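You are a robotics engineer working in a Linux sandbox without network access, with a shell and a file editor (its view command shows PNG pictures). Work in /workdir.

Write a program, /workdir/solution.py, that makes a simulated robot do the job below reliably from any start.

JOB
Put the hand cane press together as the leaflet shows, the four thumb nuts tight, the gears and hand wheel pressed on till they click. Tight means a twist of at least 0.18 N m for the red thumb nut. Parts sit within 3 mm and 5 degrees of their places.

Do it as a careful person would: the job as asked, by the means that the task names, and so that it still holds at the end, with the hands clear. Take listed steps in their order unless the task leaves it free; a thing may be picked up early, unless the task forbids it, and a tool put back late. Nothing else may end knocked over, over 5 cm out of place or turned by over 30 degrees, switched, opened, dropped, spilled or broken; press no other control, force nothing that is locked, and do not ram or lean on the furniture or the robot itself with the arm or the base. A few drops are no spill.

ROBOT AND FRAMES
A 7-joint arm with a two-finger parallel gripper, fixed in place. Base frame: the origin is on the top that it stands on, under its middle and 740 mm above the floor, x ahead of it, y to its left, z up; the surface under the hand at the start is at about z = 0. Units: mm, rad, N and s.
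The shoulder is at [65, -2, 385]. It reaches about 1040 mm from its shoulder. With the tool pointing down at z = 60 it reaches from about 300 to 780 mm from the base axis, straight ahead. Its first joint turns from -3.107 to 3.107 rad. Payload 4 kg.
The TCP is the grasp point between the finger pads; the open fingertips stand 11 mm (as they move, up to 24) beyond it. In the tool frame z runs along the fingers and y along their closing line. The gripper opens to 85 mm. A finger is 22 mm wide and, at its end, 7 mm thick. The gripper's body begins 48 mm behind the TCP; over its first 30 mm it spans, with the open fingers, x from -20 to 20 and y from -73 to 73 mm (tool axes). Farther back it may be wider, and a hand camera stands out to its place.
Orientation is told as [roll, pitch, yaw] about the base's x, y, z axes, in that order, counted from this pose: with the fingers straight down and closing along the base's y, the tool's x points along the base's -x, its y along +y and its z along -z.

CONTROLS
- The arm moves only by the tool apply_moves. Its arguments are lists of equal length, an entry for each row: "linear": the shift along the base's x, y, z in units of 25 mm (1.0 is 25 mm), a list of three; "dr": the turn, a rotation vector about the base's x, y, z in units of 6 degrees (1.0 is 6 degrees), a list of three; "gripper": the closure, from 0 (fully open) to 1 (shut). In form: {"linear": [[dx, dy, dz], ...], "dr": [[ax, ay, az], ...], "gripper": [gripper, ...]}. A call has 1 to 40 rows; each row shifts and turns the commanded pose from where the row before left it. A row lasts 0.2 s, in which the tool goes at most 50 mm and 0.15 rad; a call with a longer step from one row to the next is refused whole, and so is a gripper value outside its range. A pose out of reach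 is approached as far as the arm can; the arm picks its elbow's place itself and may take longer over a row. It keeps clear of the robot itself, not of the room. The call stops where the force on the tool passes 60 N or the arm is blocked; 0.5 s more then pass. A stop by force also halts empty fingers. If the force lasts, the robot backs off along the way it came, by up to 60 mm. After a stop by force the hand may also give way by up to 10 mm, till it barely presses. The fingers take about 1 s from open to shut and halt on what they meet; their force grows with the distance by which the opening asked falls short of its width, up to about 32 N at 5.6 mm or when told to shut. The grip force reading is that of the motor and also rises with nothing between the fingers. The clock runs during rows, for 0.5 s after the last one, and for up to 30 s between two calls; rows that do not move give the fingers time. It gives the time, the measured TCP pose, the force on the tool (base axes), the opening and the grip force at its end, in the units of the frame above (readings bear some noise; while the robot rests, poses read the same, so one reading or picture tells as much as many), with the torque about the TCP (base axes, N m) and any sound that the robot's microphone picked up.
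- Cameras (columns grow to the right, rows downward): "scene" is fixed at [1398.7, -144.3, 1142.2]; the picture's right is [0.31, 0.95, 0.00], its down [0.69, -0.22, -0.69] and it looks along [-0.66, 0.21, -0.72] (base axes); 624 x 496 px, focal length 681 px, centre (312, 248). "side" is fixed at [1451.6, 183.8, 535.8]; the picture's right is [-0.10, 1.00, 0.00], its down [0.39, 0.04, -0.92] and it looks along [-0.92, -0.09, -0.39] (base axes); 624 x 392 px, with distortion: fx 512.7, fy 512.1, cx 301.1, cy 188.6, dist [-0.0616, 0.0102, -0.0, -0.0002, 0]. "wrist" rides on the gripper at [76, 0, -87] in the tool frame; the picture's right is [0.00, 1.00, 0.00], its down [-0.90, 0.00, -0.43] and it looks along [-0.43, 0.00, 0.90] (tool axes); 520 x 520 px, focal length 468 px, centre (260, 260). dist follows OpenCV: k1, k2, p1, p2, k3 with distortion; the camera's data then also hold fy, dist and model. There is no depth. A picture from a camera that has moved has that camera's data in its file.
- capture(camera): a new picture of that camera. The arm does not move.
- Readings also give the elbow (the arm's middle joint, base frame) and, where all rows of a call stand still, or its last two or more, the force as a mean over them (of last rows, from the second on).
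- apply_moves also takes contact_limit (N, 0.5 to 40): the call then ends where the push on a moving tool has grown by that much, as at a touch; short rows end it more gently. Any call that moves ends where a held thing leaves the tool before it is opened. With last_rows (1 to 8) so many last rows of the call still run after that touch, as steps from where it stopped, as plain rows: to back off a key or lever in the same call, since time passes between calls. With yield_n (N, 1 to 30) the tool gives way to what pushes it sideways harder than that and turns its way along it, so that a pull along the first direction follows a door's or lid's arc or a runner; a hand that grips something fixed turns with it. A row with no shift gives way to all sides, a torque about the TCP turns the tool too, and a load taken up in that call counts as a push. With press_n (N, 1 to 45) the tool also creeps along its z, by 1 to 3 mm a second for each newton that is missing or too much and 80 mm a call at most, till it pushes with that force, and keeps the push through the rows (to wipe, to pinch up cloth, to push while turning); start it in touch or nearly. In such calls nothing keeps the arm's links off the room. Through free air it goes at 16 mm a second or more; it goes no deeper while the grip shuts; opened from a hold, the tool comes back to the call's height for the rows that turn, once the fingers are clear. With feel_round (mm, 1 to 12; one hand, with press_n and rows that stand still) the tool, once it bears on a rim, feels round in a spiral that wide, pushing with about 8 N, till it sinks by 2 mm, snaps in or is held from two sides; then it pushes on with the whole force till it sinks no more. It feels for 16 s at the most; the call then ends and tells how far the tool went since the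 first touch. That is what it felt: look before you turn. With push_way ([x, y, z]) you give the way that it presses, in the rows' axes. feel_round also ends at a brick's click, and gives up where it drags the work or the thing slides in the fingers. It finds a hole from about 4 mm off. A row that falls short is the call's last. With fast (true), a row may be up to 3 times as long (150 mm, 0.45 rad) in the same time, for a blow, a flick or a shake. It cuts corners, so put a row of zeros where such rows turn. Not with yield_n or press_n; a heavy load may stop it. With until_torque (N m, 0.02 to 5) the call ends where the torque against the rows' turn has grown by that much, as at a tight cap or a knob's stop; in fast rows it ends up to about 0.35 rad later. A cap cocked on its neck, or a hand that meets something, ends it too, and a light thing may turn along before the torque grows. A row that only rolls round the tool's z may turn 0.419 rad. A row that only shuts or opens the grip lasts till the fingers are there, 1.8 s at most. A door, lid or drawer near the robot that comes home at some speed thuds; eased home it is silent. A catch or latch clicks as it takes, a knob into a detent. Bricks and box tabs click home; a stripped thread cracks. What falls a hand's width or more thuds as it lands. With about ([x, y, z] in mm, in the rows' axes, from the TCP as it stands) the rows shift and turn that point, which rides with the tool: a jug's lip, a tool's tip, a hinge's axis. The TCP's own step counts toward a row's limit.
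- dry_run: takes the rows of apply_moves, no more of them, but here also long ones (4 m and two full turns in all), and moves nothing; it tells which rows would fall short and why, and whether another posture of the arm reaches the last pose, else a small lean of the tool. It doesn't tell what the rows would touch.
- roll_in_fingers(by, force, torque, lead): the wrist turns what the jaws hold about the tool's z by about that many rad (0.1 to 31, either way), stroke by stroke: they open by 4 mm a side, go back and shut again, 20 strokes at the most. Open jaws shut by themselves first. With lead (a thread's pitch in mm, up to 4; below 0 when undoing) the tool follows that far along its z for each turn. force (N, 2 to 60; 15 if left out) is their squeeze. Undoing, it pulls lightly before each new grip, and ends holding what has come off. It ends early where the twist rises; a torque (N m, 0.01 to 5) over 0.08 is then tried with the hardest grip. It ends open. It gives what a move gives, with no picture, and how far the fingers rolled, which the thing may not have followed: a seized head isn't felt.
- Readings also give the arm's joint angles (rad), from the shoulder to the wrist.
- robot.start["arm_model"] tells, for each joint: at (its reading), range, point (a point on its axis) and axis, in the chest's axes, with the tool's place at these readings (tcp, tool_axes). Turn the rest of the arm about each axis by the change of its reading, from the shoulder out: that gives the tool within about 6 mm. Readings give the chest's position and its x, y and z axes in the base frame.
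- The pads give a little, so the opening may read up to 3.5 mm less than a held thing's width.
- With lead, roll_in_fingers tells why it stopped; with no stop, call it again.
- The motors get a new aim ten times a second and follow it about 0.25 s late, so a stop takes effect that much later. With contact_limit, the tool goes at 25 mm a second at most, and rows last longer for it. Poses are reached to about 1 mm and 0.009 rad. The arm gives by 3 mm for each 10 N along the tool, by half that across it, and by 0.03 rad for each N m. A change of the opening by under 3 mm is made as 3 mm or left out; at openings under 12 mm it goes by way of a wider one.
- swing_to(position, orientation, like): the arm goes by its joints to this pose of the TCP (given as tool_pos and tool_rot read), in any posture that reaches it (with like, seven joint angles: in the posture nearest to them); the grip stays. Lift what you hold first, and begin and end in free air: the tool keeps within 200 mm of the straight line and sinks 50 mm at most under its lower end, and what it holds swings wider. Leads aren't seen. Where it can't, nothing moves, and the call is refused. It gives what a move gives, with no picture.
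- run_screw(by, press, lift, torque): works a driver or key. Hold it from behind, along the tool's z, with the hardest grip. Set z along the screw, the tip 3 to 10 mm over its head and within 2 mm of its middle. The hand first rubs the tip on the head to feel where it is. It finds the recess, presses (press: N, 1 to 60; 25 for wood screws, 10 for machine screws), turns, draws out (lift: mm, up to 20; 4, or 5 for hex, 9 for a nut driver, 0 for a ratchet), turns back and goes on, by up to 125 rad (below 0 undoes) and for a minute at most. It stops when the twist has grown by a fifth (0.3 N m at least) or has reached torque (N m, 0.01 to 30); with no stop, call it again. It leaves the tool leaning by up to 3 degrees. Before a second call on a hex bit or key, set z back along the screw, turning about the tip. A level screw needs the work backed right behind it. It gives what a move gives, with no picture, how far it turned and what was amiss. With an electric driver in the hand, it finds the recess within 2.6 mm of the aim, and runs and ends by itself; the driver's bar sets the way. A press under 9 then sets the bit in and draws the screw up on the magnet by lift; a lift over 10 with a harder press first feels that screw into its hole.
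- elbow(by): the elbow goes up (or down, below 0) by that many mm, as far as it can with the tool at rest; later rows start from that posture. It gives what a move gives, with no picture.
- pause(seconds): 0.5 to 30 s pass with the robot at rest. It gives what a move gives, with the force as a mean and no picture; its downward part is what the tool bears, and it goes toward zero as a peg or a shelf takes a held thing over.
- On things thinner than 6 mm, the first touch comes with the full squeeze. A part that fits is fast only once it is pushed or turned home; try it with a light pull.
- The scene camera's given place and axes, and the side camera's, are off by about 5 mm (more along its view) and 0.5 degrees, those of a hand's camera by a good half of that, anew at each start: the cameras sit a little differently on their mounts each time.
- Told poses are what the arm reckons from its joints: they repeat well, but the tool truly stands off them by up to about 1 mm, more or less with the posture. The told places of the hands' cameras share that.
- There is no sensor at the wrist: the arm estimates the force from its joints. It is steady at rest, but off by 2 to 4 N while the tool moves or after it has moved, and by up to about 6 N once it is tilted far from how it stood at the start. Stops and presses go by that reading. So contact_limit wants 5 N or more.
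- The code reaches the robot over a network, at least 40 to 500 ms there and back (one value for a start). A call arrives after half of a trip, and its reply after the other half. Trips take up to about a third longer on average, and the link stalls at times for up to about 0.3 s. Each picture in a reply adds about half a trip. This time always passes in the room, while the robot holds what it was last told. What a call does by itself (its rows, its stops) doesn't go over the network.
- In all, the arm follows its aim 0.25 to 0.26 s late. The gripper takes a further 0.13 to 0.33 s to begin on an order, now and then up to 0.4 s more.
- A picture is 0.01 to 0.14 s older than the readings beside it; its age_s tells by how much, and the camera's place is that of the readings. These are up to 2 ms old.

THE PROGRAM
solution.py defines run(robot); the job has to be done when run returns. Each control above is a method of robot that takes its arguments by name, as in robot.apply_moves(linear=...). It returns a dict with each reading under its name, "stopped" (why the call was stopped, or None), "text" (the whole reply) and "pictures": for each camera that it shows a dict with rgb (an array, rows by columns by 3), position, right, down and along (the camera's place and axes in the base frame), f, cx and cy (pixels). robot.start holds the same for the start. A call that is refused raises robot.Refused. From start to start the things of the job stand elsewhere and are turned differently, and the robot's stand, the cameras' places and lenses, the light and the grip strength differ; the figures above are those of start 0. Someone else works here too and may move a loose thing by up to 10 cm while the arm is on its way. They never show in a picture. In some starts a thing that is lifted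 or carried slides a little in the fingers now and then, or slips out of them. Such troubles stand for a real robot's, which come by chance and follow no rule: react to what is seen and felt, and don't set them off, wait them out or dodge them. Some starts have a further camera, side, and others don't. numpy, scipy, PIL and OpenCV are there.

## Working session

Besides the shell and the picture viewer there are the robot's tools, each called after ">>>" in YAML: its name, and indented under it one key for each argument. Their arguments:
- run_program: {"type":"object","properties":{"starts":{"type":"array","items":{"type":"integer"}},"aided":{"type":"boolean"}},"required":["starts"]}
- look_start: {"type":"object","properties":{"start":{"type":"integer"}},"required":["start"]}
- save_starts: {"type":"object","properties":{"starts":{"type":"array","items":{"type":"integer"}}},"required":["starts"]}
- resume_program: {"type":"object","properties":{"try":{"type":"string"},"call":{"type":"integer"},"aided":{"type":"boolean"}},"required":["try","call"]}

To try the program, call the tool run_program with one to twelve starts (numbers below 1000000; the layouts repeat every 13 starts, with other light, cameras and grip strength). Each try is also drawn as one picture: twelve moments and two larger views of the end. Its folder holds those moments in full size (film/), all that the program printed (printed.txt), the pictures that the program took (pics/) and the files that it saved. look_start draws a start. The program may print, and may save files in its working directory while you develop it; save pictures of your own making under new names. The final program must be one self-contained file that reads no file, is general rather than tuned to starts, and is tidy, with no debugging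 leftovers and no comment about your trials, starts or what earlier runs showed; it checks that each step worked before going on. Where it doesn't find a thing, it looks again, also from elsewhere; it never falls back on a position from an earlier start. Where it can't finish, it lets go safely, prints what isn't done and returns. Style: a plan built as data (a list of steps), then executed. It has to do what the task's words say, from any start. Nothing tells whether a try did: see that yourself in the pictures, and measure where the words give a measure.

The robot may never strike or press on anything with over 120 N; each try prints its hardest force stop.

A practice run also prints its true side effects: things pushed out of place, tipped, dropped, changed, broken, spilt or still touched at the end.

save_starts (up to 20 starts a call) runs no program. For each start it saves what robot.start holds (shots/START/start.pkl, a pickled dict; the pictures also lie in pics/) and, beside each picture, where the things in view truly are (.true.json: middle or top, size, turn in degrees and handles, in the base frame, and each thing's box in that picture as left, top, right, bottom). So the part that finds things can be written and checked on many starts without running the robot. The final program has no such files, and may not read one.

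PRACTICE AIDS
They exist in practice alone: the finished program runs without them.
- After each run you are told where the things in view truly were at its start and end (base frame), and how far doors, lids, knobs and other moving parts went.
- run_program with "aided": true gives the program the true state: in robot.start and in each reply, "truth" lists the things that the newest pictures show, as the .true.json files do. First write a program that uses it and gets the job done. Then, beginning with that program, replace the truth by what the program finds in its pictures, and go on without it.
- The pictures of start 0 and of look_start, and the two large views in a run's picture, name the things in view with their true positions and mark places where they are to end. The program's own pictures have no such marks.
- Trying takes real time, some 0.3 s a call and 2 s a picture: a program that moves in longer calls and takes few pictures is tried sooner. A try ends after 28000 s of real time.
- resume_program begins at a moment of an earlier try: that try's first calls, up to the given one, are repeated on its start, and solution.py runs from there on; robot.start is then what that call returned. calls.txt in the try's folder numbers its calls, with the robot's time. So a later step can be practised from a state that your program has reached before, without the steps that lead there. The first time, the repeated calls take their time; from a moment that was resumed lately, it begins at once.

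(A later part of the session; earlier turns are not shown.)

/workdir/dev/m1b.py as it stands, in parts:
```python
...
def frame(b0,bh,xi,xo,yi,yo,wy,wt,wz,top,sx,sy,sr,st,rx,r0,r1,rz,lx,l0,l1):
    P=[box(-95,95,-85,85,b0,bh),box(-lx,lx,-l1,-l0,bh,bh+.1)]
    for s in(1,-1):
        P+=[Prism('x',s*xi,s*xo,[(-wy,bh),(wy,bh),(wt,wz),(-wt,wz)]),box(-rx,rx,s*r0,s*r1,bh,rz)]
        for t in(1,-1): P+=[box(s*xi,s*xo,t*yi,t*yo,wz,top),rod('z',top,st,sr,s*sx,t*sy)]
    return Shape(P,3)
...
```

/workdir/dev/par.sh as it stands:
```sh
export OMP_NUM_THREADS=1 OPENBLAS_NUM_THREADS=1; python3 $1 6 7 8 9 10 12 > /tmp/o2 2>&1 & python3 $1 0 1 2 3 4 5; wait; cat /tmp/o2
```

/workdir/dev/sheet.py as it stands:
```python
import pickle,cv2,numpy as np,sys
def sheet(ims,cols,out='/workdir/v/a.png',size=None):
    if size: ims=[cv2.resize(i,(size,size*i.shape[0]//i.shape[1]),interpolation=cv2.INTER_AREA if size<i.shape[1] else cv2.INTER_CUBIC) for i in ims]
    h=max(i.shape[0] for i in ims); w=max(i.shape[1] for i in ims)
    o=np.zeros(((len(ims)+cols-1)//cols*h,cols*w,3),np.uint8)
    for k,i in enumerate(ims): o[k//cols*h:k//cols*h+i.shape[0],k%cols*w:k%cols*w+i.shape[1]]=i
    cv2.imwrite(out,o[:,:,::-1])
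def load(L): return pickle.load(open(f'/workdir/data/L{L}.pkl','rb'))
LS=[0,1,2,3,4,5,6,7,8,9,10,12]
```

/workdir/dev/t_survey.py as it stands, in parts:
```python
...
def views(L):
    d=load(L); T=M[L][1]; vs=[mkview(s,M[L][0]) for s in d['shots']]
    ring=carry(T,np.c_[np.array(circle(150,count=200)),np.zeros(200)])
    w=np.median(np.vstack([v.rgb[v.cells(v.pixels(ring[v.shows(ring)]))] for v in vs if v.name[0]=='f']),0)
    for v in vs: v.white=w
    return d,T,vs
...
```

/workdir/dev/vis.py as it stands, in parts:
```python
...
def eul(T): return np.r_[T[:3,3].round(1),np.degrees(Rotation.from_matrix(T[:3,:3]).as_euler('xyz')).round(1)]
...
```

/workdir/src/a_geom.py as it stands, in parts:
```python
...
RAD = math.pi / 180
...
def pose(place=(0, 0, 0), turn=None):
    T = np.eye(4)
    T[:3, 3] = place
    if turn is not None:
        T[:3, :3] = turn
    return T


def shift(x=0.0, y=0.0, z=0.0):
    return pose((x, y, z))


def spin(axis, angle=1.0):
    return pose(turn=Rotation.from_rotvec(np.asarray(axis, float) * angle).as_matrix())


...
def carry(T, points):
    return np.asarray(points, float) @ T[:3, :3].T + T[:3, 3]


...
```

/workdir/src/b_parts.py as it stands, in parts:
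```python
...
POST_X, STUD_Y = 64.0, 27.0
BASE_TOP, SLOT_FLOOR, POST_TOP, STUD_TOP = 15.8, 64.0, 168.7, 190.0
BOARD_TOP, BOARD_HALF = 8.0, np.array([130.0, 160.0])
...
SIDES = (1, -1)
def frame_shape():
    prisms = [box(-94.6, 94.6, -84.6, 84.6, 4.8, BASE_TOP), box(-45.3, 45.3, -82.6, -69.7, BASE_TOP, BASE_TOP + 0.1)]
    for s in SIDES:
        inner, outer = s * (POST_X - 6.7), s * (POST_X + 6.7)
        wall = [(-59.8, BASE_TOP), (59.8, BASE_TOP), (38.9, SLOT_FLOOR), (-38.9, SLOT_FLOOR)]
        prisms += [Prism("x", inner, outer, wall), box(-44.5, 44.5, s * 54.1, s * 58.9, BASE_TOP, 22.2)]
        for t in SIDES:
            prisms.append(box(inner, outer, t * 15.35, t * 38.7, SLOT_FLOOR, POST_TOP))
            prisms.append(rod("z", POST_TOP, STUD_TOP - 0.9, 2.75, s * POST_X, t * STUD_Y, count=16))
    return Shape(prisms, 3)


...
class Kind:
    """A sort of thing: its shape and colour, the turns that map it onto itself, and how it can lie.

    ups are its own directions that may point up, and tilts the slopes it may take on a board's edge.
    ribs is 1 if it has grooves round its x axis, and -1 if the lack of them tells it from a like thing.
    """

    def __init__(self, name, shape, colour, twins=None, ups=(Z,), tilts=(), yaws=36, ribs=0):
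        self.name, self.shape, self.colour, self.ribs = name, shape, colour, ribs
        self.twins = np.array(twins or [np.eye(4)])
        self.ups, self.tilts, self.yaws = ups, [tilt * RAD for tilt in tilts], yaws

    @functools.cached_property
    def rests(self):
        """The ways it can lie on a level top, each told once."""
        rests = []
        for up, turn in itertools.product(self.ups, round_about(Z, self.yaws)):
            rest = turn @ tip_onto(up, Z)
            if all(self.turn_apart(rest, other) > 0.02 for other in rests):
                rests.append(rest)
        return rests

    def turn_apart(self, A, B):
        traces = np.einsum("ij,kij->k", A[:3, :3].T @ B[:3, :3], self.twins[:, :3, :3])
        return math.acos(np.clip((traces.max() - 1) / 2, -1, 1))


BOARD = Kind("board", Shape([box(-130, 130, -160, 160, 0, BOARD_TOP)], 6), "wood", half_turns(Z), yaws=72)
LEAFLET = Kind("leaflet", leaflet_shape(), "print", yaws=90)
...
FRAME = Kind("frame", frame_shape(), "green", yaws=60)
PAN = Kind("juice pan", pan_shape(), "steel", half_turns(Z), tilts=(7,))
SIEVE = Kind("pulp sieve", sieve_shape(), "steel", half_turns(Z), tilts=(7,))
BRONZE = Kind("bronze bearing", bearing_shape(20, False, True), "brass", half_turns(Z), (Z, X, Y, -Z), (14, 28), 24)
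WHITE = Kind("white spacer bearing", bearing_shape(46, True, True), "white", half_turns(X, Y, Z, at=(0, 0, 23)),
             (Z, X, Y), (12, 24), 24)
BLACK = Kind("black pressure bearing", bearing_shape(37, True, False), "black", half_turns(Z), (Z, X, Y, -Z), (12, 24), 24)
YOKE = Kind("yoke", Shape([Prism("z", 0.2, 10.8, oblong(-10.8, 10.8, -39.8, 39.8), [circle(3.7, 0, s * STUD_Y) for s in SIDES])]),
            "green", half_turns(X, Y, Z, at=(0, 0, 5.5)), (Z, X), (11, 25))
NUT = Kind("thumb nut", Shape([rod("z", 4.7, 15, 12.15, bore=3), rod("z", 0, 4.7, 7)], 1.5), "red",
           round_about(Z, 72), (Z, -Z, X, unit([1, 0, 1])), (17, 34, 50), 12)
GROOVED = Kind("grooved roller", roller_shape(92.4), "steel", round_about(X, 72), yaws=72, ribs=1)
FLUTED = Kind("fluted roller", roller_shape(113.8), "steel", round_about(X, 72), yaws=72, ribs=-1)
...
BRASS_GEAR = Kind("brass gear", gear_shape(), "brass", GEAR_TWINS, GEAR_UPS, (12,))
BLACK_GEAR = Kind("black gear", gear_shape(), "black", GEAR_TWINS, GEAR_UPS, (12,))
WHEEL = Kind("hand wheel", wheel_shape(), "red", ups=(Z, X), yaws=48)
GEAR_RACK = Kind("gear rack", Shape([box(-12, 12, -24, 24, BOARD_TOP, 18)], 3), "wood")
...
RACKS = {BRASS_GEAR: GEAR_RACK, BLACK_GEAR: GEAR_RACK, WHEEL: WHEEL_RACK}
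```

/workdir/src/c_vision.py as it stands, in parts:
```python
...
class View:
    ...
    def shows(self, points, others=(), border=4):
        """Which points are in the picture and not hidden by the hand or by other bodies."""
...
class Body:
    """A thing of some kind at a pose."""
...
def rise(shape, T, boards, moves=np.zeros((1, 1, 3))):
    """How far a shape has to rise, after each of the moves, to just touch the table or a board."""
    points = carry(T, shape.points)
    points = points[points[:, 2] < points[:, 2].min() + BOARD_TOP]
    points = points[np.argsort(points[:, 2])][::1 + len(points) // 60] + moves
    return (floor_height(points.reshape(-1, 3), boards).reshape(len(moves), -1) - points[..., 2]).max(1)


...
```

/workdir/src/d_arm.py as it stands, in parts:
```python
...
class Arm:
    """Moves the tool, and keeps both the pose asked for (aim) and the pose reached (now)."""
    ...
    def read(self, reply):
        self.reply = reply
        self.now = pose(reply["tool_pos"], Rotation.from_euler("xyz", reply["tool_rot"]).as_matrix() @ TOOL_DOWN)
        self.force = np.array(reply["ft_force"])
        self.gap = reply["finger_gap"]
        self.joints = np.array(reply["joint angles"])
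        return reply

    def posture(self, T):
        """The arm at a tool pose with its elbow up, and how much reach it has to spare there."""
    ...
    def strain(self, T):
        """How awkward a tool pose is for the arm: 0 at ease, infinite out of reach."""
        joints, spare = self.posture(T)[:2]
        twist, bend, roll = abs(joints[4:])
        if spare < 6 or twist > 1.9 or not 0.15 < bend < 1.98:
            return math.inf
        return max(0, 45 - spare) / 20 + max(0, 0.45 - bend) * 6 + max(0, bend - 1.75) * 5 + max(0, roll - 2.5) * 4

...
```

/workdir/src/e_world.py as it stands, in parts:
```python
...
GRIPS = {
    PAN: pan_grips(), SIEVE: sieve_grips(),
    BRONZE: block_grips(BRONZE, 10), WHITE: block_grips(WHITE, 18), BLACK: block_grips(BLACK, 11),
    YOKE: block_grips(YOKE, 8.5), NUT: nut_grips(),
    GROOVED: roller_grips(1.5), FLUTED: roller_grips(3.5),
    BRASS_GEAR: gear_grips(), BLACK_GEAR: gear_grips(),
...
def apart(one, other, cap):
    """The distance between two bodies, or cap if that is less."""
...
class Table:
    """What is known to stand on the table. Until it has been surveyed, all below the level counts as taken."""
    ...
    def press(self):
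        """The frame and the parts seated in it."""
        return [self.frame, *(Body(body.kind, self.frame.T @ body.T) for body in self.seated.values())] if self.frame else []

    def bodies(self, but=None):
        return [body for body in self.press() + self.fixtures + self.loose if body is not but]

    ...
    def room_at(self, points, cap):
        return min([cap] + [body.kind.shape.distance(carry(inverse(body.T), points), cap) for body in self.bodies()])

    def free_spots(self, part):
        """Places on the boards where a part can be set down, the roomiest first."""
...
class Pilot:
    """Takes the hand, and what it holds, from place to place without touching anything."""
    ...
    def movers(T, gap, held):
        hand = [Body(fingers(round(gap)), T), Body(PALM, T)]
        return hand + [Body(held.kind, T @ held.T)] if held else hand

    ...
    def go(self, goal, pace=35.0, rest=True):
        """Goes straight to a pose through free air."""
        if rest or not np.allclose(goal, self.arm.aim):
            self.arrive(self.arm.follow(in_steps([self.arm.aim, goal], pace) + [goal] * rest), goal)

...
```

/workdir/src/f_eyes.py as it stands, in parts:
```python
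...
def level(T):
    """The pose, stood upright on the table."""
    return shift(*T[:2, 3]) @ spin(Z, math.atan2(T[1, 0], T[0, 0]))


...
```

View /workdir/runs/016_start10/film.png

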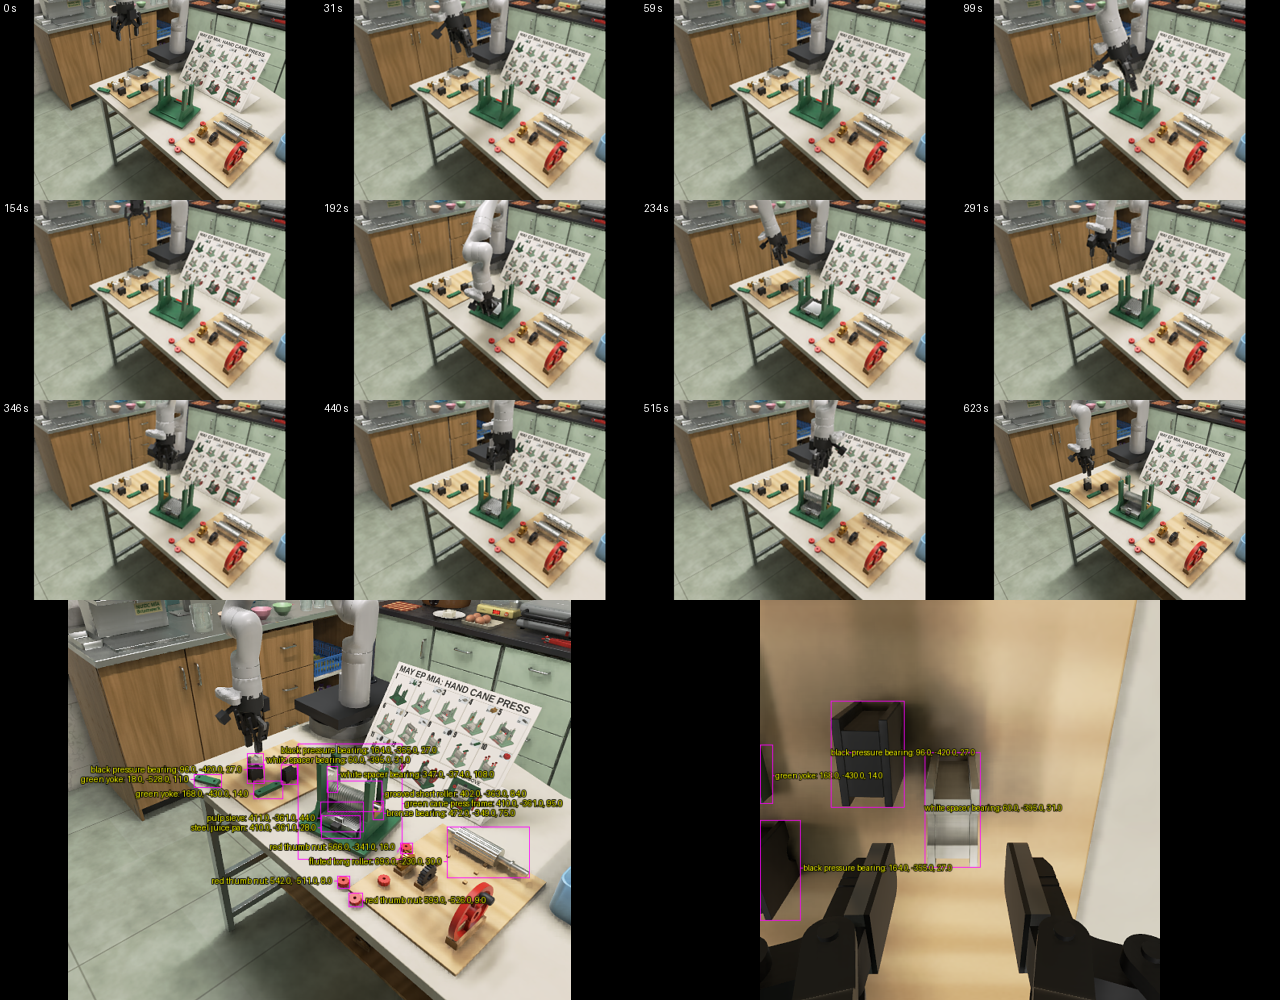

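```bash
cd /workdir && cp -r src /workdir/dev/src_v1 && rm src/g_job.py && cat > src/g_plan.py <<'EOF'
from f_eyes import *  # part

# ---------------------------------------------------------------------- plan


class Step(NamedTuple):
    """One part to mount, and how. Its seat and the way out of it are in the frame's axes. The part meets its guides
    `lead` mm from the seat, is clear of the press from `clear` mm on, and slides home by itself from `drop` mm."""
    name: str
    kind: Kind
    method: str
    seat: np.ndarray
    out: np.ndarray
    lead: float
    clear: float
    drop: float = 0.0


def from_above(name, kind, method, place, guides_top, drop=0.0, overhang=14.0):
    height = place[2]
    return Step(name, kind, method, pose(place), Z, guides_top - height, STUD_TOP + overhang - height, drop)


def on_shaft(name, kind, place, axle, shaft_end, depth):
    return Step(name, kind, "press_on", shift(place, 0, axle), X, shaft_end + depth - place, shaft_end + depth - place + 25)


def pair(name, kind, height, guides_top, drop=0.0):
    return [from_above(f"{name} on the {side} side", kind, "lay", (s * POST_X, 0, height), guides_top, drop)
            for s, side in zip(SIDES, ("drive", "far"))]


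LOWER_AXLE, UPPER_AXLE = SLOT_FLOOR + 19.6, SLOT_FLOOR + 65.6

PLAN = [
    from_above("juice pan", PAN, "lay", (0, 0, BASE_TOP), BASE_TOP + 6.5),
    from_above("pulp sieve", SIEVE, "lay", (0, 0, BASE_TOP + 17.2), BASE_TOP + 23.2),
    *pair("bronze bearing", BRONZE, SLOT_FLOOR, POST_TOP, drop=30),
    from_above("grooved roller", GROOVED, "lay", (0, 0, LOWER_AXLE), LOWER_AXLE + 22, overhang=25),
    *pair("white spacer bearing", WHITE, SLOT_FLOOR + 20, POST_TOP),
    from_above("fluted roller", FLUTED, "lay", (0, 0, UPPER_AXLE), UPPER_AXLE + 22, overhang=25),
    *pair("black pressure bearing", BLACK, SLOT_FLOOR + 66, POST_TOP),
    *pair("yoke", YOKE, POST_TOP, STUD_TOP),
    *[from_above(f"thumb nut {k + 1}", NUT, "screw", (s * POST_X, t * STUD_Y, POST_TOP + 10.8), STUD_TOP, overhang=24)
      for k, (s, t) in enumerate(((1, 1), (-1, -1), (1, -1), (-1, 1)))],
    on_shaft("brass gear", BRASS_GEAR, 86.7, LOWER_AXLE, 92.4, 6),
    on_shaft("black gear", BLACK_GEAR, 86.7, UPPER_AXLE, 113.8, 6),
    on_shaft("hand wheel", WHEEL, 103, UPPER_AXLE, 113.8, 10.3),
]


# ------------------------------------------------------------ choosing grips

HOVER = 40.0


class Choice(NamedTuple):
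    """How a part is moved: the grip, the opening to come with, and the part's pose where it is to go."""
    cost: float
    grip: Grip = None
    gap: float = None
    target: np.ndarray = None


def back(T, distance):
    return T @ shift(z=-distance)


def pinch(room):
    """The cost of having only so much room."""
    return math.inf if room < 0.3 else max(0, 6 - room) ** 2 / 12


def cheapest(options, extra_cost):
    """Of (cost, item) pairs in rising order, the one that is cheapest with its extra cost, which is slow to reckon."""
    best, least = None, math.inf
    for cost, item in options:
        if cost >= least:
            break
        cost += extra_cost(item)
        if cost < least:
            best, least = item, cost
    return least, best


def remembered(function):
    """The function, with its results kept for poses and numbers that come again."""
    known = {}

    def recall(*given):
        key = (np.round(np.hstack([np.ravel(value) for value in given]), 2) + 0.0).tobytes()
        if key not in known:
            known[key] = function(*given)
        return known[key]
    return recall


class Planner:
    """Chooses how to move a loose part to its seat for a step: in one grip, or by way of a free spot."""

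    def __init__(self, pilot, part, step):
        self.pilot, self.arm, self.table = pilot, pilot.arm, pilot.table
        self.part, self.kind, self.step = part, part.kind, step
        self.twins = self.kind.twins[::3 if len(self.kind.twins) > 60 else 1]
        self.mount_strain, self.mount_room = remembered(self.mount_strain), remembered(self.mount_room)
        self.pick_room, self.onward = remembered(self.pick_room), remembered(self.onward)

    def pick_strain(self, T):
        if T[2, 2] > -0.45:
            return math.inf
        return max(self.arm.strain(P) for P in (T, back(T, HOVER), shift(z=25) @ T)) + 2 * (1 + T[2, 2])

    def pick_room(self, T, width):
        """The cost of the lack of room for the hand on the table, and the opening with which it is least."""
        costs = []
        for spare in (9, 6, 3.5):
            gap, room = width + 2 * spare, 6.0
            for distance, opening in ((0, width), (0, gap), (12, gap), (25, gap), (HOVER, gap)):
                if room > 0:
                    room = self.pilot.room(back(T, distance), opening, but=self.part, cap=room, floor=3)
            costs.append((pinch(room) + (9 - spare) / 6, gap))
            if room >= 5:
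                break
        return min(costs)

    def way_in(self, T):
        """From a tool pose at the seat, the poses from the deepest that is needed to the one clear of the press."""
        out = self.table.frame.T[:3, :3] @ self.step.out
        return [pose(out * distance) @ T for distance in np.linspace(self.step.drop, self.step.clear, 5)]

    def mount_strain(self, T):
        if T[2, 2] > -0.4:
            return math.inf
        return max(self.arm.strain(P) for P in self.way_in(T)[::4]) + 2 * (1 + T[2, 2])

    def mount_room(self, T, width):
        room = 6.0
        for P, gap in itertools.product(self.way_in(T), (width, width + 10)):
            if room > 0:
                room = self.pilot.room(P, gap, but=self.part, cap=room)
        return pinch(room)

    def direct(self, lying=None):
        """The best way to take the part straight to its seat from where it lies."""
        lying = self.part.T if lying is None else lying
        targets = self.table.seat(self.step) @ self.twins
        options = []
        for grip in GRIPS[self.kind]:
            cost = grip.cost + self.pick_strain(lying @ grip.T) if grip.mounts else math.inf
            if cost < math.inf:
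                options += [(cost + self.mount_strain(target @ grip.T), (grip, target)) for target in targets]

        def lack_of_room(option):
            grip, target = option
            cost = self.mount_room(target @ grip.T, grip.width)
            return cost + self.pick_room(lying @ grip.T, grip.width)[0] if cost < math.inf else cost

        cost, best = cheapest(sorted(options, key=lambda option: option[0]), lack_of_room)
        return Choice(cost, best[0], self.pick_room(lying @ best[0].T, best[0].width)[1], best[1]) if best else Choice(cost)

    def lean(self, lying):
        """By what angle the part leans from the way it stands in the press."""
        return math.acos(np.clip((lying @ self.kind.twins)[:, 2, 2].max(), -1, 1))

    def onward(self, lying):
        """What it costs to get the part to its seat from a pose at a free spot."""
        lean = self.lean(lying)
        return min(self.direct(lying).cost, 12) if lean < 0.2 else 12 + 4 * lean

    def relay(self, grips=None):
        """The best way to take the part to a free spot, lying as it is best taken on from there."""
        held, kind, boards = grips is not None, self.kind, self.table.boards
        grips = grips or GRIPS[kind]
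        taking = np.array([0.0 if held else grip.cost + self.pick_strain(self.part.T @ grip.T) for grip in grips])
        for k in np.flatnonzero(taking < math.inf)[:0 if held else None]:
            taking[k] += self.pick_room(self.part.T @ grips[k].T, grips[k].width)[0]
        rests, leaving = [], []
        for (rank, spot), rest in itertools.product(enumerate(self.table.free_spots(self.part)[:3]), kind.rests):
            T = pose(spot) @ rest @ pose(-kind.shape.middle)
            if kind.stands or self.lean(T) > 0.2:
                rests.append(shift(z=rise(kind.shape, T, boards)[0]) @ T)
                leaving.append(0.3 * rank + (self.lean(T) > 0.2) * self.onward(T) if self.lean(T) > 0.2 else 0.3 * rank)
        if not rests:
            return Choice(math.inf)
        targets = np.array(rests)[:, None] @ self.twins
        upward = np.einsum("rti,gi->rtg", targets[:, :, 2, :3], np.array([grip.T[:3, 2] for grip in grips]))
        costs = np.where(upward > -0.45, math.inf, np.array(leaving)[:, None, None] + taking + 2 * (1 + upward))
        order = np.argsort(costs, None)[:6000]

        def other_costs(option):
            r, t, g = option
            T = targets[r, t] @ grips[g].T
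            cost = self.pick_strain(T) - 2 * (1 + T[2, 2])
            if cost < math.inf and self.lean(rests[r]) < 0.2:
                cost += self.onward(rests[r])
            return cost + self.pick_room(T, grips[g].width)[0] if cost < math.inf else cost

        cost, best = cheapest(zip(costs.flat[order], zip(*np.unravel_index(order, costs.shape))), other_costs)
        if not best:
            return Choice(cost)
        grip = grips[best[2]]
        return Choice(cost, grip, None if held else self.pick_room(self.part.T @ grip.T, grip.width)[1], targets[best[:2]])
EOF
python3 - <<'EOF'
import re
p='/workdir/src/b_parts.py'; s=open(p).read()
s=s.replace("BASE_TOP, SLOT_FLOOR, POST_TOP, STUD_TOP = 15.8, 64.0, 168.7, 190.0","BASE_TOP, SLOT_FLOOR, POST_TOP, STUD_TOP = 15.8, 64.8, 168.7, 190.0")
s=s.replace("(38.9, SLOT_FLOOR), (-38.9, SLOT_FLOOR)]","(38.9, 64), (-38.9, 64)]").replace("t * 15.35, t * 38.7, SLOT_FLOOR, POST_TOP","t * 15.35, t * 38.7, 64, POST_TOP")
s=s.replace("""    ribs is 1 if it has grooves round its x axis, and -1 if the lack of them tells it from a like thing.
""","""    ribs is 1 if it has grooves round its x axis, and -1 if the lack of them tells it from a like thing.
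    stands tells whether it stays upright without a rack.
""")
s=s.replace("""yaws=36, ribs=0):
        self.name, self.shape, self.colour, self.ribs = name, shape, colour, ribs""","""yaws=36, ribs=0, stands=True):
        self.name, self.shape, self.colour, self.ribs, self.stands = name, shape, colour, ribs, stands""")
s=s.replace('ups=(Z, X), yaws=48)','ups=(Z, X), yaws=48, stands=False)')
open(p,'w').write(s)
p='/workdir/src/e_world.py'; s=open(p).read()
s=s.replace("""    def bodies(self, but=None):""","""    def seat(self, step):
        \"\"\"Where a step's part is to sit; the sieve follows the pan most of the way.\"\"\"
        seat = self.frame.T @ step.seat
        pans = [body for body in self.press() if body.kind is PAN and step.kind is SIEVE]
        return shift(*(pans[0].T - self.frame.T)[:2, 3] / 1.5) @ seat if pans else seat

    def bodies(self, but=None):""")
open(p,'w').write(s)
EOF
cat > dev/t_plan.py <<'EOF'
import os; os.environ['OPENBLAS_NUM_THREADS']='1'
import sys,pickle,time; sys.path[:0]=['/workdir/src','/workdir/dev']
from g_plan import *
import b_parts
KINDS={k.name:k for k in vars(b_parts).values() if isinstance(k,Kind)}
from sheet import load,LS
LEAF={0:(385.2,-54.9,139.7),2:(467.2,136.9,53.4),4:(425.8,138.8,42.5),5:(175,414,91.9),6:(179.8,430.4,97.9),7:(390.8,120.5,48.8),8:(182.4,326.1,90.1),9:(379.5,124.6,51.5),10:(411.6,-127,-.3)}
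class R: pass
def mk(L):
    r=R(); r.start=load(L)['start']; t=Table(); j=Pilot(Arm(r),t)
    bs,bo=pickle.load(open(f'/workdir/data/found{L}.pkl','rb'))
    t.frame=Body(FRAME,bs[0][1]); t.boards=[Body(BOARD,T) for T in bo]; t.loose=[Body(KINDS[n],T) for n,T in bs[1:]]; t.level=0
    if L in LEAF: t.fixtures.append(Body(LEAFLET,shift(*LEAF[L][:2])@spin(Z,LEAF[L][2]*RAD)))
    if L==1: t.fixtures.append(Body(LEAFLET,t.frame.T@spin(Z,-112.4*RAD)@spin(Z,-.3*RAD)@shift(81,171)))
    t.fixtures+=[Body(RACKS[p.kind],level(p.T)) for p in t.loose if p.kind in RACKS]
    return j
def tl(T): return f"{math.degrees(math.acos(min(1,-T[2,2]))):.0f}"
if __name__=='__main__':
  for L in map(int,sys.argv[1:]):
    j=mk(L); t=j.table; out=[]; t0=time.time()
    for st in PLAN:
        t1=time.time(); s=st.name[:3]
        p=min((p for p in t.loose if p.kind is st.kind),key=lambda p:Planner(j,p,st).direct().cost)
        for n in range(4):
            pl=Planner(j,p,st); c=pl.direct()
            if c.cost<5: break
            r=pl.relay()
            if r.cost+2>=c.cost: break
            s+=f" R[{c.cost:.0f}>{r.cost:.1f}:{tl(p.T@r.grip.T)},{tl(r.target@r.grip.T)} lean{pl.lean(p.T)/RAD:.0f}>{pl.lean(r.target)/RAD:.0f}]"; p.T=r.target
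        out.append(s+f" {c.cost:.1f}"+(f"({tl(p.T@c.grip.T)},{tl(c.target@c.grip.T)})" if c.grip and c.cost>2 else '')+(f"<{time.time()-t1:.0f}s>" if time.time()-t1>4 else '')+' |')
        t.loose.remove(p); t.seated[st.name]=Body(st.kind,st.seat)
    print(L,*out,round(time.time()-t0),flush=True)
EOF
time bash dev/par.sh dev/t_plan.py
```

```text
0 jui 0.2 | pul 1.4 | bro 1.0 | bro 1.8 | gro 0.7 | whi 0.3 | whi 2.1(0,0) | flu 0.1 | bla 0.1 | bla 0.7 | yok 0.6 | yok inf | thu 0.1 | thu 0.1 | thu 0.3 | thu R[inf>1.7:4,45 lean46>0] 0.1 | bra 1.4 | bla 1.1 | han 0.0 | 15
1 jui inf | pul 2.4(12,12) | bro 1.7 | bro R[inf>13.9:15,15 lean0>0] R[inf>13.7:30,30 lean0>0] R[inf>13.0:20,20 lean0>0] R[inf>13.0:20,20 lean0>0] inf<56s> | gro 0.4 | whi 1.3 | whi 2.0(0,0) | flu 0.1 | bla 0.7 | bla 0.7 | yok 2.0(0,0) | yok 2.2(0,0) | thu 0.1 | thu 0.1 | thu R[inf>3.0:30,30 lean1>0] 0.1 | thu R[inf>1.5:21,30 lean50>0] 0.1 | bra 3.7(15,23) | bla 2.4(15,31) | han 1.1 | 72
2 jui 1.4 | pul 1.4 | bro 0.7 | bro 0.8 | gro 0.0 | whi 0.3 | whi 0.8 | flu 0.0 | bla 0.1 | bla 0.2 | yok 0.7 | yok 0.8 | thu 0.2 | thu R[inf>1.7:29,30 lean1>0] 0.2 | thu R[inf>1.4:14,15 lean1>0] 0.2 | thu R[inf>1.6:15,30 lean45>0] 0.2 | bra 3.0(16,15) | bla 2.2(15,17) | han 2.3(45,45) | 13
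3 jui 0.6 | pul 1.4 | bro 0.3 | bro 1.6 | gro 0.9 | whi 0.3 | whi 1.2 | flu 0.0 | bla 0.1 | bla 0.7 | yok 0.7 | yok 2.1(0,0) | thu 0.1 | thu 1.6 | thu R[inf>2.1:29,30 lean1>0] 0.2 | thu R[inf>1.7:29,30 lean1>0] 0.2 | bra 1.2 | bla 1.1 | han 2.4(45,45) | 11
4 jui 0.6 | pul 2.5(12,12) | bro 0.3 | bro 1.1 | gro 0.0 | whi 0.3 | whi 1.1 | flu 0.0 | bla 0.1 | bla 0.7 | yok 0.7 | yok 1.2 | thu 1.4 | thu R[inf>1.8:29,30 lean1>0] 0.3 | thu R[inf>1.4:14,15 lean1>0] 0.3 | thu R[inf>1.4:11,15 lean4>0] 0.3 | bra 1.3 | bla 1.0 | han 1.7 | 15
5 jui 1.5 | pul 1.4 | bro 1.8 | bro R[inf>13.6:20,20 lean0>0] R[inf>13.0:20,20 lean0>0] R[inf>13.0:20,20 lean0>0] R[inf>13.0:20,20 lean0>0] inf<47s> | gro 1.3 | whi 0.9 | whi R[inf>19.9:15,15 lean90>90] R[inf>4.0:30,60 lean90>0] 1.0<4s> | flu 0.1 | bla 0.7 | bla 2.2(10,10) | yok 0.7 | yok 1.9 | thu 0.1 | thu 1.8 | thu R[inf>1.8:14,15 lean1>0] 0.3 | thu R[inf>1.9:29,30 lean1>0] 0.3 | bra 1.4 | bla 1.1 | han 2.3(45,45) | 66
6 jui 1.3 | pul 1.5 | bro 0.3 | bro 1.7 | gro 0.2 | whi 0.3 | whi 0.3 | flu 0.0 | bla 0.1 | bla 0.7 | yok 0.7 | yok 1.3 | thu R[inf>1.5:15,15 lean0>0] 0.3 | thu R[inf>1.9:30,30 lean1>0] 0.3 | thu R[inf>1.5:14,15 lean1>0] 0.3 | thu R[inf>16.7:15,30 lean90>45] R[inf>2.0:11,45 lean45>0] 0.3 | bra 1.7 | bla 1.1 | han 2.3(45,45) | 17
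7 jui 0.6 | pul 1.4 | bro 0.3 | bro 1.6 | gro 0.0 | whi 1.0 | whi 1.5 | flu 0.0 | bla 0.1 | bla 0.7 | yok 1.2 | yok 1.3 | thu 0.1 | thu 0.2 | thu R[inf>1.4:14,15 lean1>0] 0.2 | thu R[inf>1.8:29,30 lean1>0] 0.2 | bra 1.1 | bla 1.1 | han 1.7 | 12
8 jui 1.3 | pul 2.3(12,12) | bro 1.4 | bro R[inf>13.1:20,20 lean2>0] R[inf>13.1:20,20 lean0>0] R[inf>13.1:20,20 lean0>0] R[inf>13.1:20,20 lean0>0] inf<45s> | gro 0.8 | whi 1.1 | whi R[inf>2.8:15,15 lean0>0] 1.7 | flu 0.0 | bla 0.7 | bla 0.9 | yok 1.5 | yok 1.9 | thu 0.1 | thu 1.1 | thu 2.0 | thu R[inf>1.9:29,30 lean1>0] 0.4 | bra 3.6(14,15) | bla 2.9(16,31) | han 2.7(45,45) | 60
9 jui 1.2 | pul 1.4 | bro 0.4 | bro 0.9 | gro 0.8 | whi 0.3 | whi 0.3 | flu 0.0 | bla 0.1 | bla 1.8 | yok 0.6 | yok 2.2(0,0) | thu 1.5 | thu R[inf>2.2:30,30 lean0>0] 0.2 | thu R[inf>2.0:28,30 lean2>0] 0.2 | thu inf | bra 1.6 | bla 1.2 | han 2.5(45,45) | 11
10 jui 1.4 | pul 2.0 | bro 0.5 | bro 1.5 | gro 0.0 | whi 0.3 | whi 1.3 | flu 0.0 | bla 0.1 | bla 0.7 | yok 0.7 | yok 1.2 | thu 0.1 | thu 0.3 | thu 0.9 | thu R[inf>1.5:16,30 lean14>0] 0.1 | bra 1.0 | bla 1.1 | han 2.2(31,31) | 13
12 jui 2.6(36,36) | pul 2.0 | bro 2.5(0,0) | bro R[inf>13.2:20,20 lean1>0] R[inf>13.3:20,20 lean0>0] R[inf>13.3:20,20 lean0>0] R[inf>13.3:20,20 lean0>0] inf<32s> | gro 0.0 | whi 0.3 | whi 1.1 | flu 0.0 | bla 0.7 | bla 2.2(20,20) | yok 1.8 | yok 2.4(10,10) | thu 0.1 | thu 2.0(0,0) | thu R[inf>1.5:15,15 lean1>0] 0.1 | thu R[inf>2.9:22,60 lean47>0] 0.1 | bra 3.2(18,18) | bla 1.2 | han 1.7 | 47
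real	3m11.270s
user	5m49.039s
sys	0m0.405s
```

```bash
cd /workdir && cat > dev/t_why.py <<'EOF'
import sys; sys.path.insert(0,'/workdir/dev')
from t_plan import *
from vis import eul
def nearest(j,T,gap,but):
    out=[]
    for m,mn in zip(j.movers(T,gap,None),('fingers','palm')):
        for b in j.table.boards+j.table.bodies(but):
            d=apart(m,b,6)
            if d<3: out.append(f"{mn}-{b.kind.name[:9]} {d:.1f}")
        z=carry(m.T,m.kind.shape.corners)[:,2].min()
        if z<3: out.append(f'{mn}-table {z:.1f}')
    po=j.arm.posture(T); r=j.table.room_at(np.linspace(po.wrist,po.elbow,6),70)-55
    if r<6: out.append(f'forearm {r:.0f}')
    return out
L,K=int(sys.argv[1]),int(sys.argv[2]); side=sys.argv[3]
j=mk(L); t=j.table
for k,st in enumerate(PLAN):
    p=min((p for p in t.loose if p.kind is st.kind),key=lambda p:Planner(j,p,st).direct().cost)
    if k==K: break
    t.loose.remove(p); t.seated[st.name]=Body(st.kind,st.seat)
pl=Planner(j,p,st); print(st.name,eul(p.T),'frame',eul(t.frame.T))
n=0
for g in sorted(GRIPS[p.kind],key=lambda g:g.cost+pl.pick_strain(p.T@g.T)):
    if side=='m' and g.mounts:
        T=t.seat(st)@g.T; print(g.cost,tl(T),round(pl.mount_strain(T),1),round(j.arm.posture(pl.way_in(T)[0]).spare),j.arm.posture(T).joints[4:].round(2),[nearest(j,P,g.width+10,p) for P in pl.way_in(T)[:2]])
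    if side=='p' and n<16:
        n+=1; T=p.T@g.T; print(round(g.cost,1),g.width,tl(T),round(pl.pick_strain(T),1),round(j.arm.posture(T).spare),nearest(j,T,g.width+7,p))
EOF
python3 dev/t_why.py 1 3 m; python3 dev/t_why.py 12 3 m; python3 dev/t_why.py 1 0 p;  python3 dev/t_why.py 0 11 p; python3 dev/t_why.py 9 15 p
```

```text
bronze bearing on the far side [ -46.1 -345.     7.5    0.2    0.4  179.8] frame [ 337.9 -288.6   -0.     0.     0.1  112.4]
0.4 10 0.0 213 [-0.38  0.48 -1.44] [['palm-frame -9.8'], []]
0.8 20 0.1 204 [-0.74  0.53 -0.98] [['palm-frame -17.0'], []]
1.2 30 0.3 202 [-0.98  0.65 -0.66] [['palm-frame -9.6'], []]
0.4 10 0.0 213 [-0.38  0.48  1.7 ] [['palm-frame -9.8'], []]
0.8 20 0.1 204 [-0.74  0.53  2.16] [['palm-frame -17.0'], []]
1.2 30 0.3 202 [-0.98  0.65  2.49] [['palm-frame -9.6'], []]
0.0 0 0.0 229 [ 0.    0.53 -1.9 ] [[], []]
0.0 0 0.0 229 [0.   0.53 1.24] [[], []]
0.4 10 0.0 249 [ 0.26  0.66 -2.22] [['palm-frame -9.8'], []]
0.4 10 0.0 249 [0.26 0.66 0.92] [['palm-frame -9.8'], []]
0.8 20 0.1 226 [ 0.41  0.83 -2.42] [['palm-frame -17.0'], []]
0.8 20 0.1 226 [0.41 0.83 0.72] [['palm-frame -17.0'], []]
1.2 30 0.3 199 [ 0.5   1.02 -2.54] [['palm-frame -9.6'], []]
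1.2 30 0.3 199 [0.5  1.02 0.6 ] [['palm-frame -9.6'], []]
bronze bearing on the far side [ 254.3 -264.8    7.4   -0.4   -0.5   -6.7] frame [ 510.6   82.7   -0.    -0.1    0.1 -123.1]
0.8 20 0.2 204 [0.88 0.39 1.28] [['palm-frame -17.0'], []]
0.4 10 0.0 236 [0.32 0.46 1.92] [['palm-frame -9.8'], []]
1.2 30 0.3 179 [1.4  0.48 0.67] [['palm-frame -9.6'], []]
0.8 20 0.2 204 [ 0.88  0.39 -1.86] [['palm-frame -17.0'], []]
0.4 10 0.0 236 [ 0.32  0.46 -1.22] [['palm-frame -9.8'], []]
1.2 30 0.3 179 [ 1.4   0.48 -2.47] [['palm-frame -9.6'], []]
0.0 0 0.0 228 [-0.    0.64 -0.85] [[], []]
0.0 0 0.0 228 [-0.    0.64  2.3 ] [[], []]
0.4 10 0.0 189 [-0.16  0.86 -0.65] [['palm-frame -9.8'], []]
0.4 10 0.0 189 [-0.16  0.86  2.49] [['palm-frame -9.8'], []]
0.8 20 0.1 149 [-0.25  1.09 -0.55] [['palm-frame -17.0'], []]
0.8 20 0.4 149 [-0.25  1.09  2.59] [['palm-frame -17.0'], []]
1.2 30 0.3 110 [-0.32  1.33 -0.5 ] [['palm-frame -9.6'], []]
1.2 30 0.8 110 [-0.32  1.33  2.64] [['palm-frame -9.6'], []]
juice pan [ -60.9 -243.8    6.7   -0.2    0.1   84.4] frame [ 337.9 -288.6   -0.     0.     0.1  112.4]
1.0 21.6 24 0.2 161 ["fingers-robot's s -21.9", "palm-robot's s -9.5"]
0.5 21.6 12 1.1 111 ["fingers-robot's s -19.3", "palm-robot's s -7.8"]
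1.0 21.6 24 0.7 46 ["fingers-robot's s -7.8"]
1.4 21.6 36 0.4 81 ["fingers-robot's s -8.1"]
1.4 21.6 36 0.4 213 ["fingers-robot's s -26.1", "palm-robot's s -11.3"]
1.0 21.6 24 1.9 161 ["fingers-robot's s -21.9", "palm-robot's s -9.5"]
1.0 21.6 24 2.3 46 ["fingers-robot's s -7.8"]
0.5 21.6 12 2.9 111 ["fingers-robot's s -19.3", "palm-robot's s -7.8"]
1.4 21.6 36 2.2 213 ["fingers-robot's s -26.1", "palm-robot's s -11.3"]
1.4 21.6 36 2.5 81 ["fingers-robot's s -8.1"]
0.5 21.6 12 inf 39 ["fingers-robot's s -15.6", "palm-robot's s -4.7"]
0.5 21.6 12 inf 39 ["fingers-robot's s -15.6", "palm-robot's s -4.7"]
0.0 21.6 0 inf 68 ["fingers-robot's s -16.6", "palm-robot's s -6.0"]
0.0 21.6 0 inf 68 ["fingers-robot's s -16.6", "palm-robot's s -6.0"]
0.5 21.6 12 inf 41 ["fingers-robot's s -10.8"]
0.5 21.6 12 inf 41 ["fingers-robot's s -10.8"]
yoke on the far side [709.6 178.4  -0.2   0.3  -0.2  48.9] frame [ 498.6  236.4   -0.    -0.    -0.  -106.5]
0.0 21.6 0 0.0 60 ['fingers-board -3.8', 'fingers-table 2.5']
0.0 21.6 0 0.0 60 ['fingers-board -3.8', 'fingers-table 2.5']
0.4 21.6 10 0.0 90 ['fingers-board -3.9', 'fingers-table 0.7']
0.4 21.6 10 0.0 90 ['fingers-board -3.9', 'fingers-table 0.7']
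0.8 21.6 20 0.1 114 ['fingers-board -3.5', 'fingers-table -1.0']
0.8 21.6 20 0.1 114 ['fingers-board -3.5', 'fingers-table -1.0']
1.0 21.6 0 0.0 60 ['fingers-board -3.5', 'fingers-table 0.7']
1.0 21.6 0 0.0 60 ['fingers-board -3.5', 'fingers-table 0.7']
1.0 21.6 15 0.1 102 ['fingers-board -3.6', 'fingers-table -1.9']
1.0 21.6 15 0.1 102 ['fingers-board -3.6', 'fingers-table -1.9']
1.0 21.6 30 0.3 130 ['fingers-board -3.6', 'fingers-table -4.2']
1.0 21.6 30 0.3 130 ['fingers-board -3.6', 'fingers-table -4.2']
1.2 21.6 30 0.3 130 ['fingers-board -3.3', 'fingers-table -2.5']
1.2 21.6 30 0.3 130 ['fingers-board -3.3', 'fingers-table -2.5']
0.4 21.6 10 1.1 27 ['fingers-board -3.9', 'fingers-table 0.6']
0.4 21.6 10 1.1 27 ['fingers-board -3.9', 'fingers-table 0.6']
thumb nut 4 [940.8 140.8   4.9  35.5  25.6  10.7] frame [578.7  26.1  -0.    0.1   0.1 -41.4]
1.0 24.6 51 1.5 30 ['fingers-board -1.1', 'fingers-hand whee -13.9', 'fingers-table -2.1', 'palm-hand whee -5.0']
1.0 24.6 51 1.5 30 ['fingers-board -1.1', 'fingers-hand whee -13.9', 'fingers-table -2.1', 'palm-hand whee -5.0']
1.0 24.6 42 1.9 17 ['fingers-table -5.4']
1.0 24.6 36 2.2 10 ['fingers-board 1.2', 'fingers-hand whee -13.1', 'fingers-table -0.4', 'palm-hand whee -4.6']
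1.0 24.6 36 2.2 10 ['fingers-board 1.2', 'fingers-hand whee -13.1', 'fingers-table -0.4', 'palm-hand whee -4.6']
1.0 24.6 42 3.6 17 ['fingers-table -5.4']
0.0 24.6 43 inf -308 ['fingers-table -8.1']
0.0 24.6 43 inf -308 ['fingers-table -8.1']
1.0 24.6 53 inf -385 ['fingers-table -7.1']
1.0 24.6 53 inf -385 ['fingers-table -7.1']
1.0 24.6 65 inf -451 ['fingers-table -8.2']
1.0 24.6 65 inf -451 ['fingers-table -8.2', 'palm-table -14.8']
1.0 24.6 78 inf -503 ['fingers-table -14.6', 'palm-table -20.0', 'forearm -4']
1.0 24.6 78 inf -503 ['fingers-table -14.6', 'palm-table -48.4', 'forearm -4']
1.0 24.6 90 inf -540 ['fingers-table -33.3', 'palm-table -45.0', 'forearm -16']
1.0 24.6 90 inf -540 ['fingers-table -33.3', 'palm-table -80.9', 'forearm -16']
```

```bash
cd /workdir && cat dev/t_stand.py; sed -i 's/for P in pl.way_in(T)\[:2\]\])/for P in pl.way_in(T)],pl.mount_room(T,g.width))/' dev/t_why.py; python3 dev/t_why.py 12 3 m | grep '^0.0'; python3 - <<'EOF'
import sys; sys.path.insert(0,'/workdir/dev')
from vis import *
d=load(1); print([s.get('name') for s in d['shots']])
ims=[d['start']['pictures']['scene']['rgb']]+[s['pic']['rgb'] for s in d['shots'] if s['name'][0]=='b'][:5]
sheet([np.array(i,np.uint8) for i in ims],3)
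EOF
```

```text
import sys; sys.path.insert(0,'/workdir/dev')
from t_survey import *
ims=[]
S=Kind('s',Shape([box(-150,150,-150,150,60,100)],4),'black')
for L in (0,1,2,4,7,8):
    d=load(L); v=View(d['start']['pictures']['scene'])
    ims.append(draw(v,[Body(S,np.eye(4))],crop=Body(Kind('s',Shape([box(-220,220,-220,220,0,100)],40),'black'),np.eye(4)),size=420,gamma=.6))
for L in (1,2,3):
    d,T,vs=views(L)
    v=max(vs,key=lambda v:v.shows(S.shape.points).mean()); ims.append(draw(v,[Body(S,np.eye(4))],size=420,gamma=.6))
sheet(ims,3)
0.0 0 0.0 228 [-0.    0.64 -0.85] [[], [], [], [], []] 0.2552083333333333
0.0 0 0.0 228 [-0.    0.64  2.3 ] [[], [], [], [], []] 0.2552083333333333
['b1a', 'b1b', 'b2a', 'b2b', 'f0', 'f1', 'f2', 'p', 'p', 'p', 'p', 'p', 'p', 'p', 'p', 'p']
```

View /workdir/v/a.png

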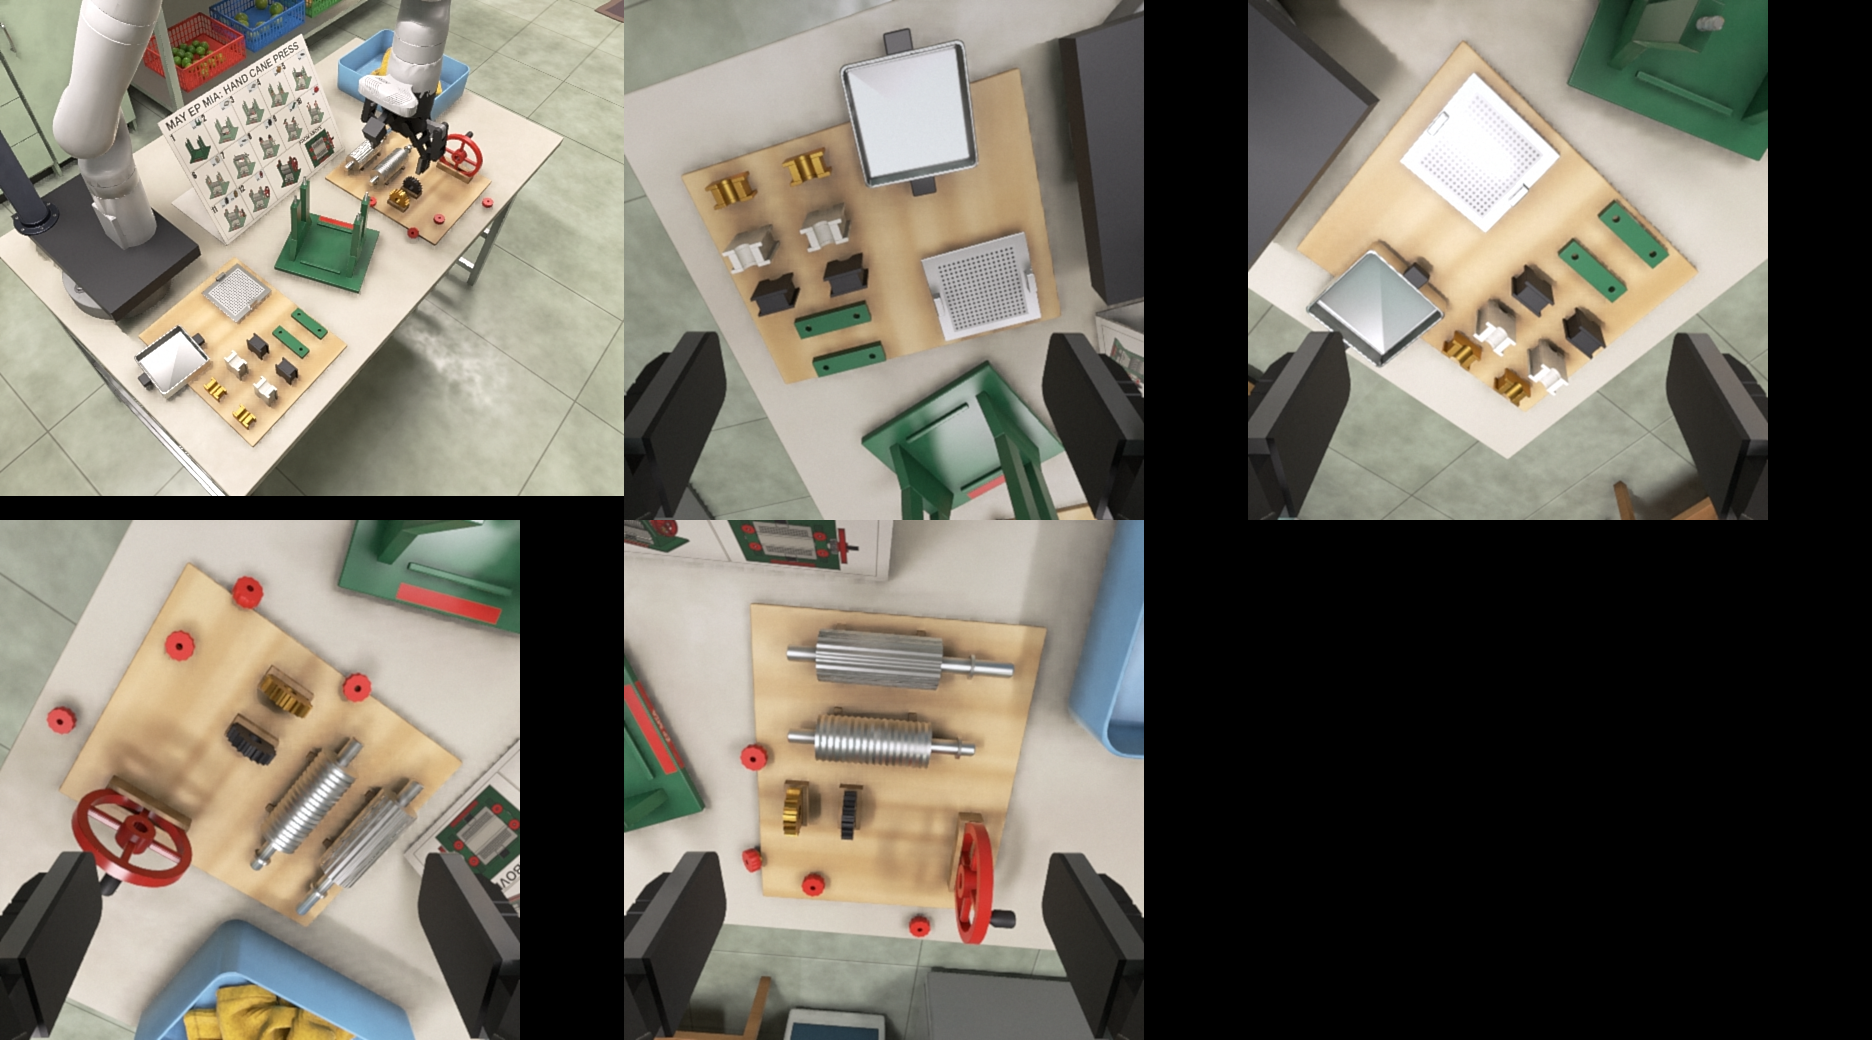

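```bash
cd /workdir && python3 - <<'EOF'
import sys; sys.path.insert(0,'/workdir/dev')
from t_survey import *
ims=[]
for L in LS:
    d,T,vs=views(L)
    pts=np.array([(x,y,70) for x in (60,120) for y in np.linspace(-150,150,7)])
    for v in sorted(vs,key=lambda v:-v.shows(pts).mean())[:2]:
        if v.shows(pts).mean()>0.1: print(L,v.name,round(v.shows(pts).mean(),2),v.eye.round())
EOF
ls runs/014_start1/pics | head -30; ls runs/014_start1
```

```text
1 b1b 0.36 [ 219. -169.  436.]
1 b1a 0.29 [-127. -247.  436.]
5 b1b 0.14 [209. 255. 431.]
10 b1b 0.21 [ 256. -207.  432.]
10 b1a 0.14 [ -78. -319.  433.]
12 b1a 0.36 [ 146. -253.  433.]
12 b1b 0.36 [282.  65. 432.]
000_scene.json
000_scene.png
000_side.json
000_side.png
000_wrist.json
000_wrist.png
001_scene.json
001_scene.png
007_wrist.json
007_wrist.png
010_wrist.json
010_wrist.png
014_wrist.json
014_wrist.png
018_wrist.json
018_wrist.png
022_wrist.json
022_wrist.png
026_wrist.json
026_wrist.png
030_wrist.json
030_wrist.png
034_wrist.json
034_wrist.png
log.txt
o001_frame.jpg
o006_frame.jpg
pics
printed.txt
solution.py
```

```bash
cd /workdir && python3 - <<'EOF'
import sys; sys.path.insert(0,'/workdir/dev')
from t_survey import *
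ims=[]
for L,ns in ((1,('b1a','b1b')),(12,('b1a','b1b')),(5,('b1b',)),(10,('b1b',))):
    d,T,vs=views(L)
    for v in vs:
        if v.name in ns:
            im=(255*(v.rgb/255)**.55).astype(np.uint8).copy()
            for u in range(0,520,50):
                cv2.putText(im,str(u),(u,10),0,.35,(255,255,0),1); cv2.putText(im,str(u),(0,u+4),0,.35,(255,255,0),1)
                for w in range(0,520,50): im[w:w+2,u:u+2]=(255,0,0)
            cv2.putText(im,f'{L}{v.name}',(230,40),0,.6,(255,0,255),2); ims.append(im)
sheet(ims,3)
EOF
```

```text
(no output)
```

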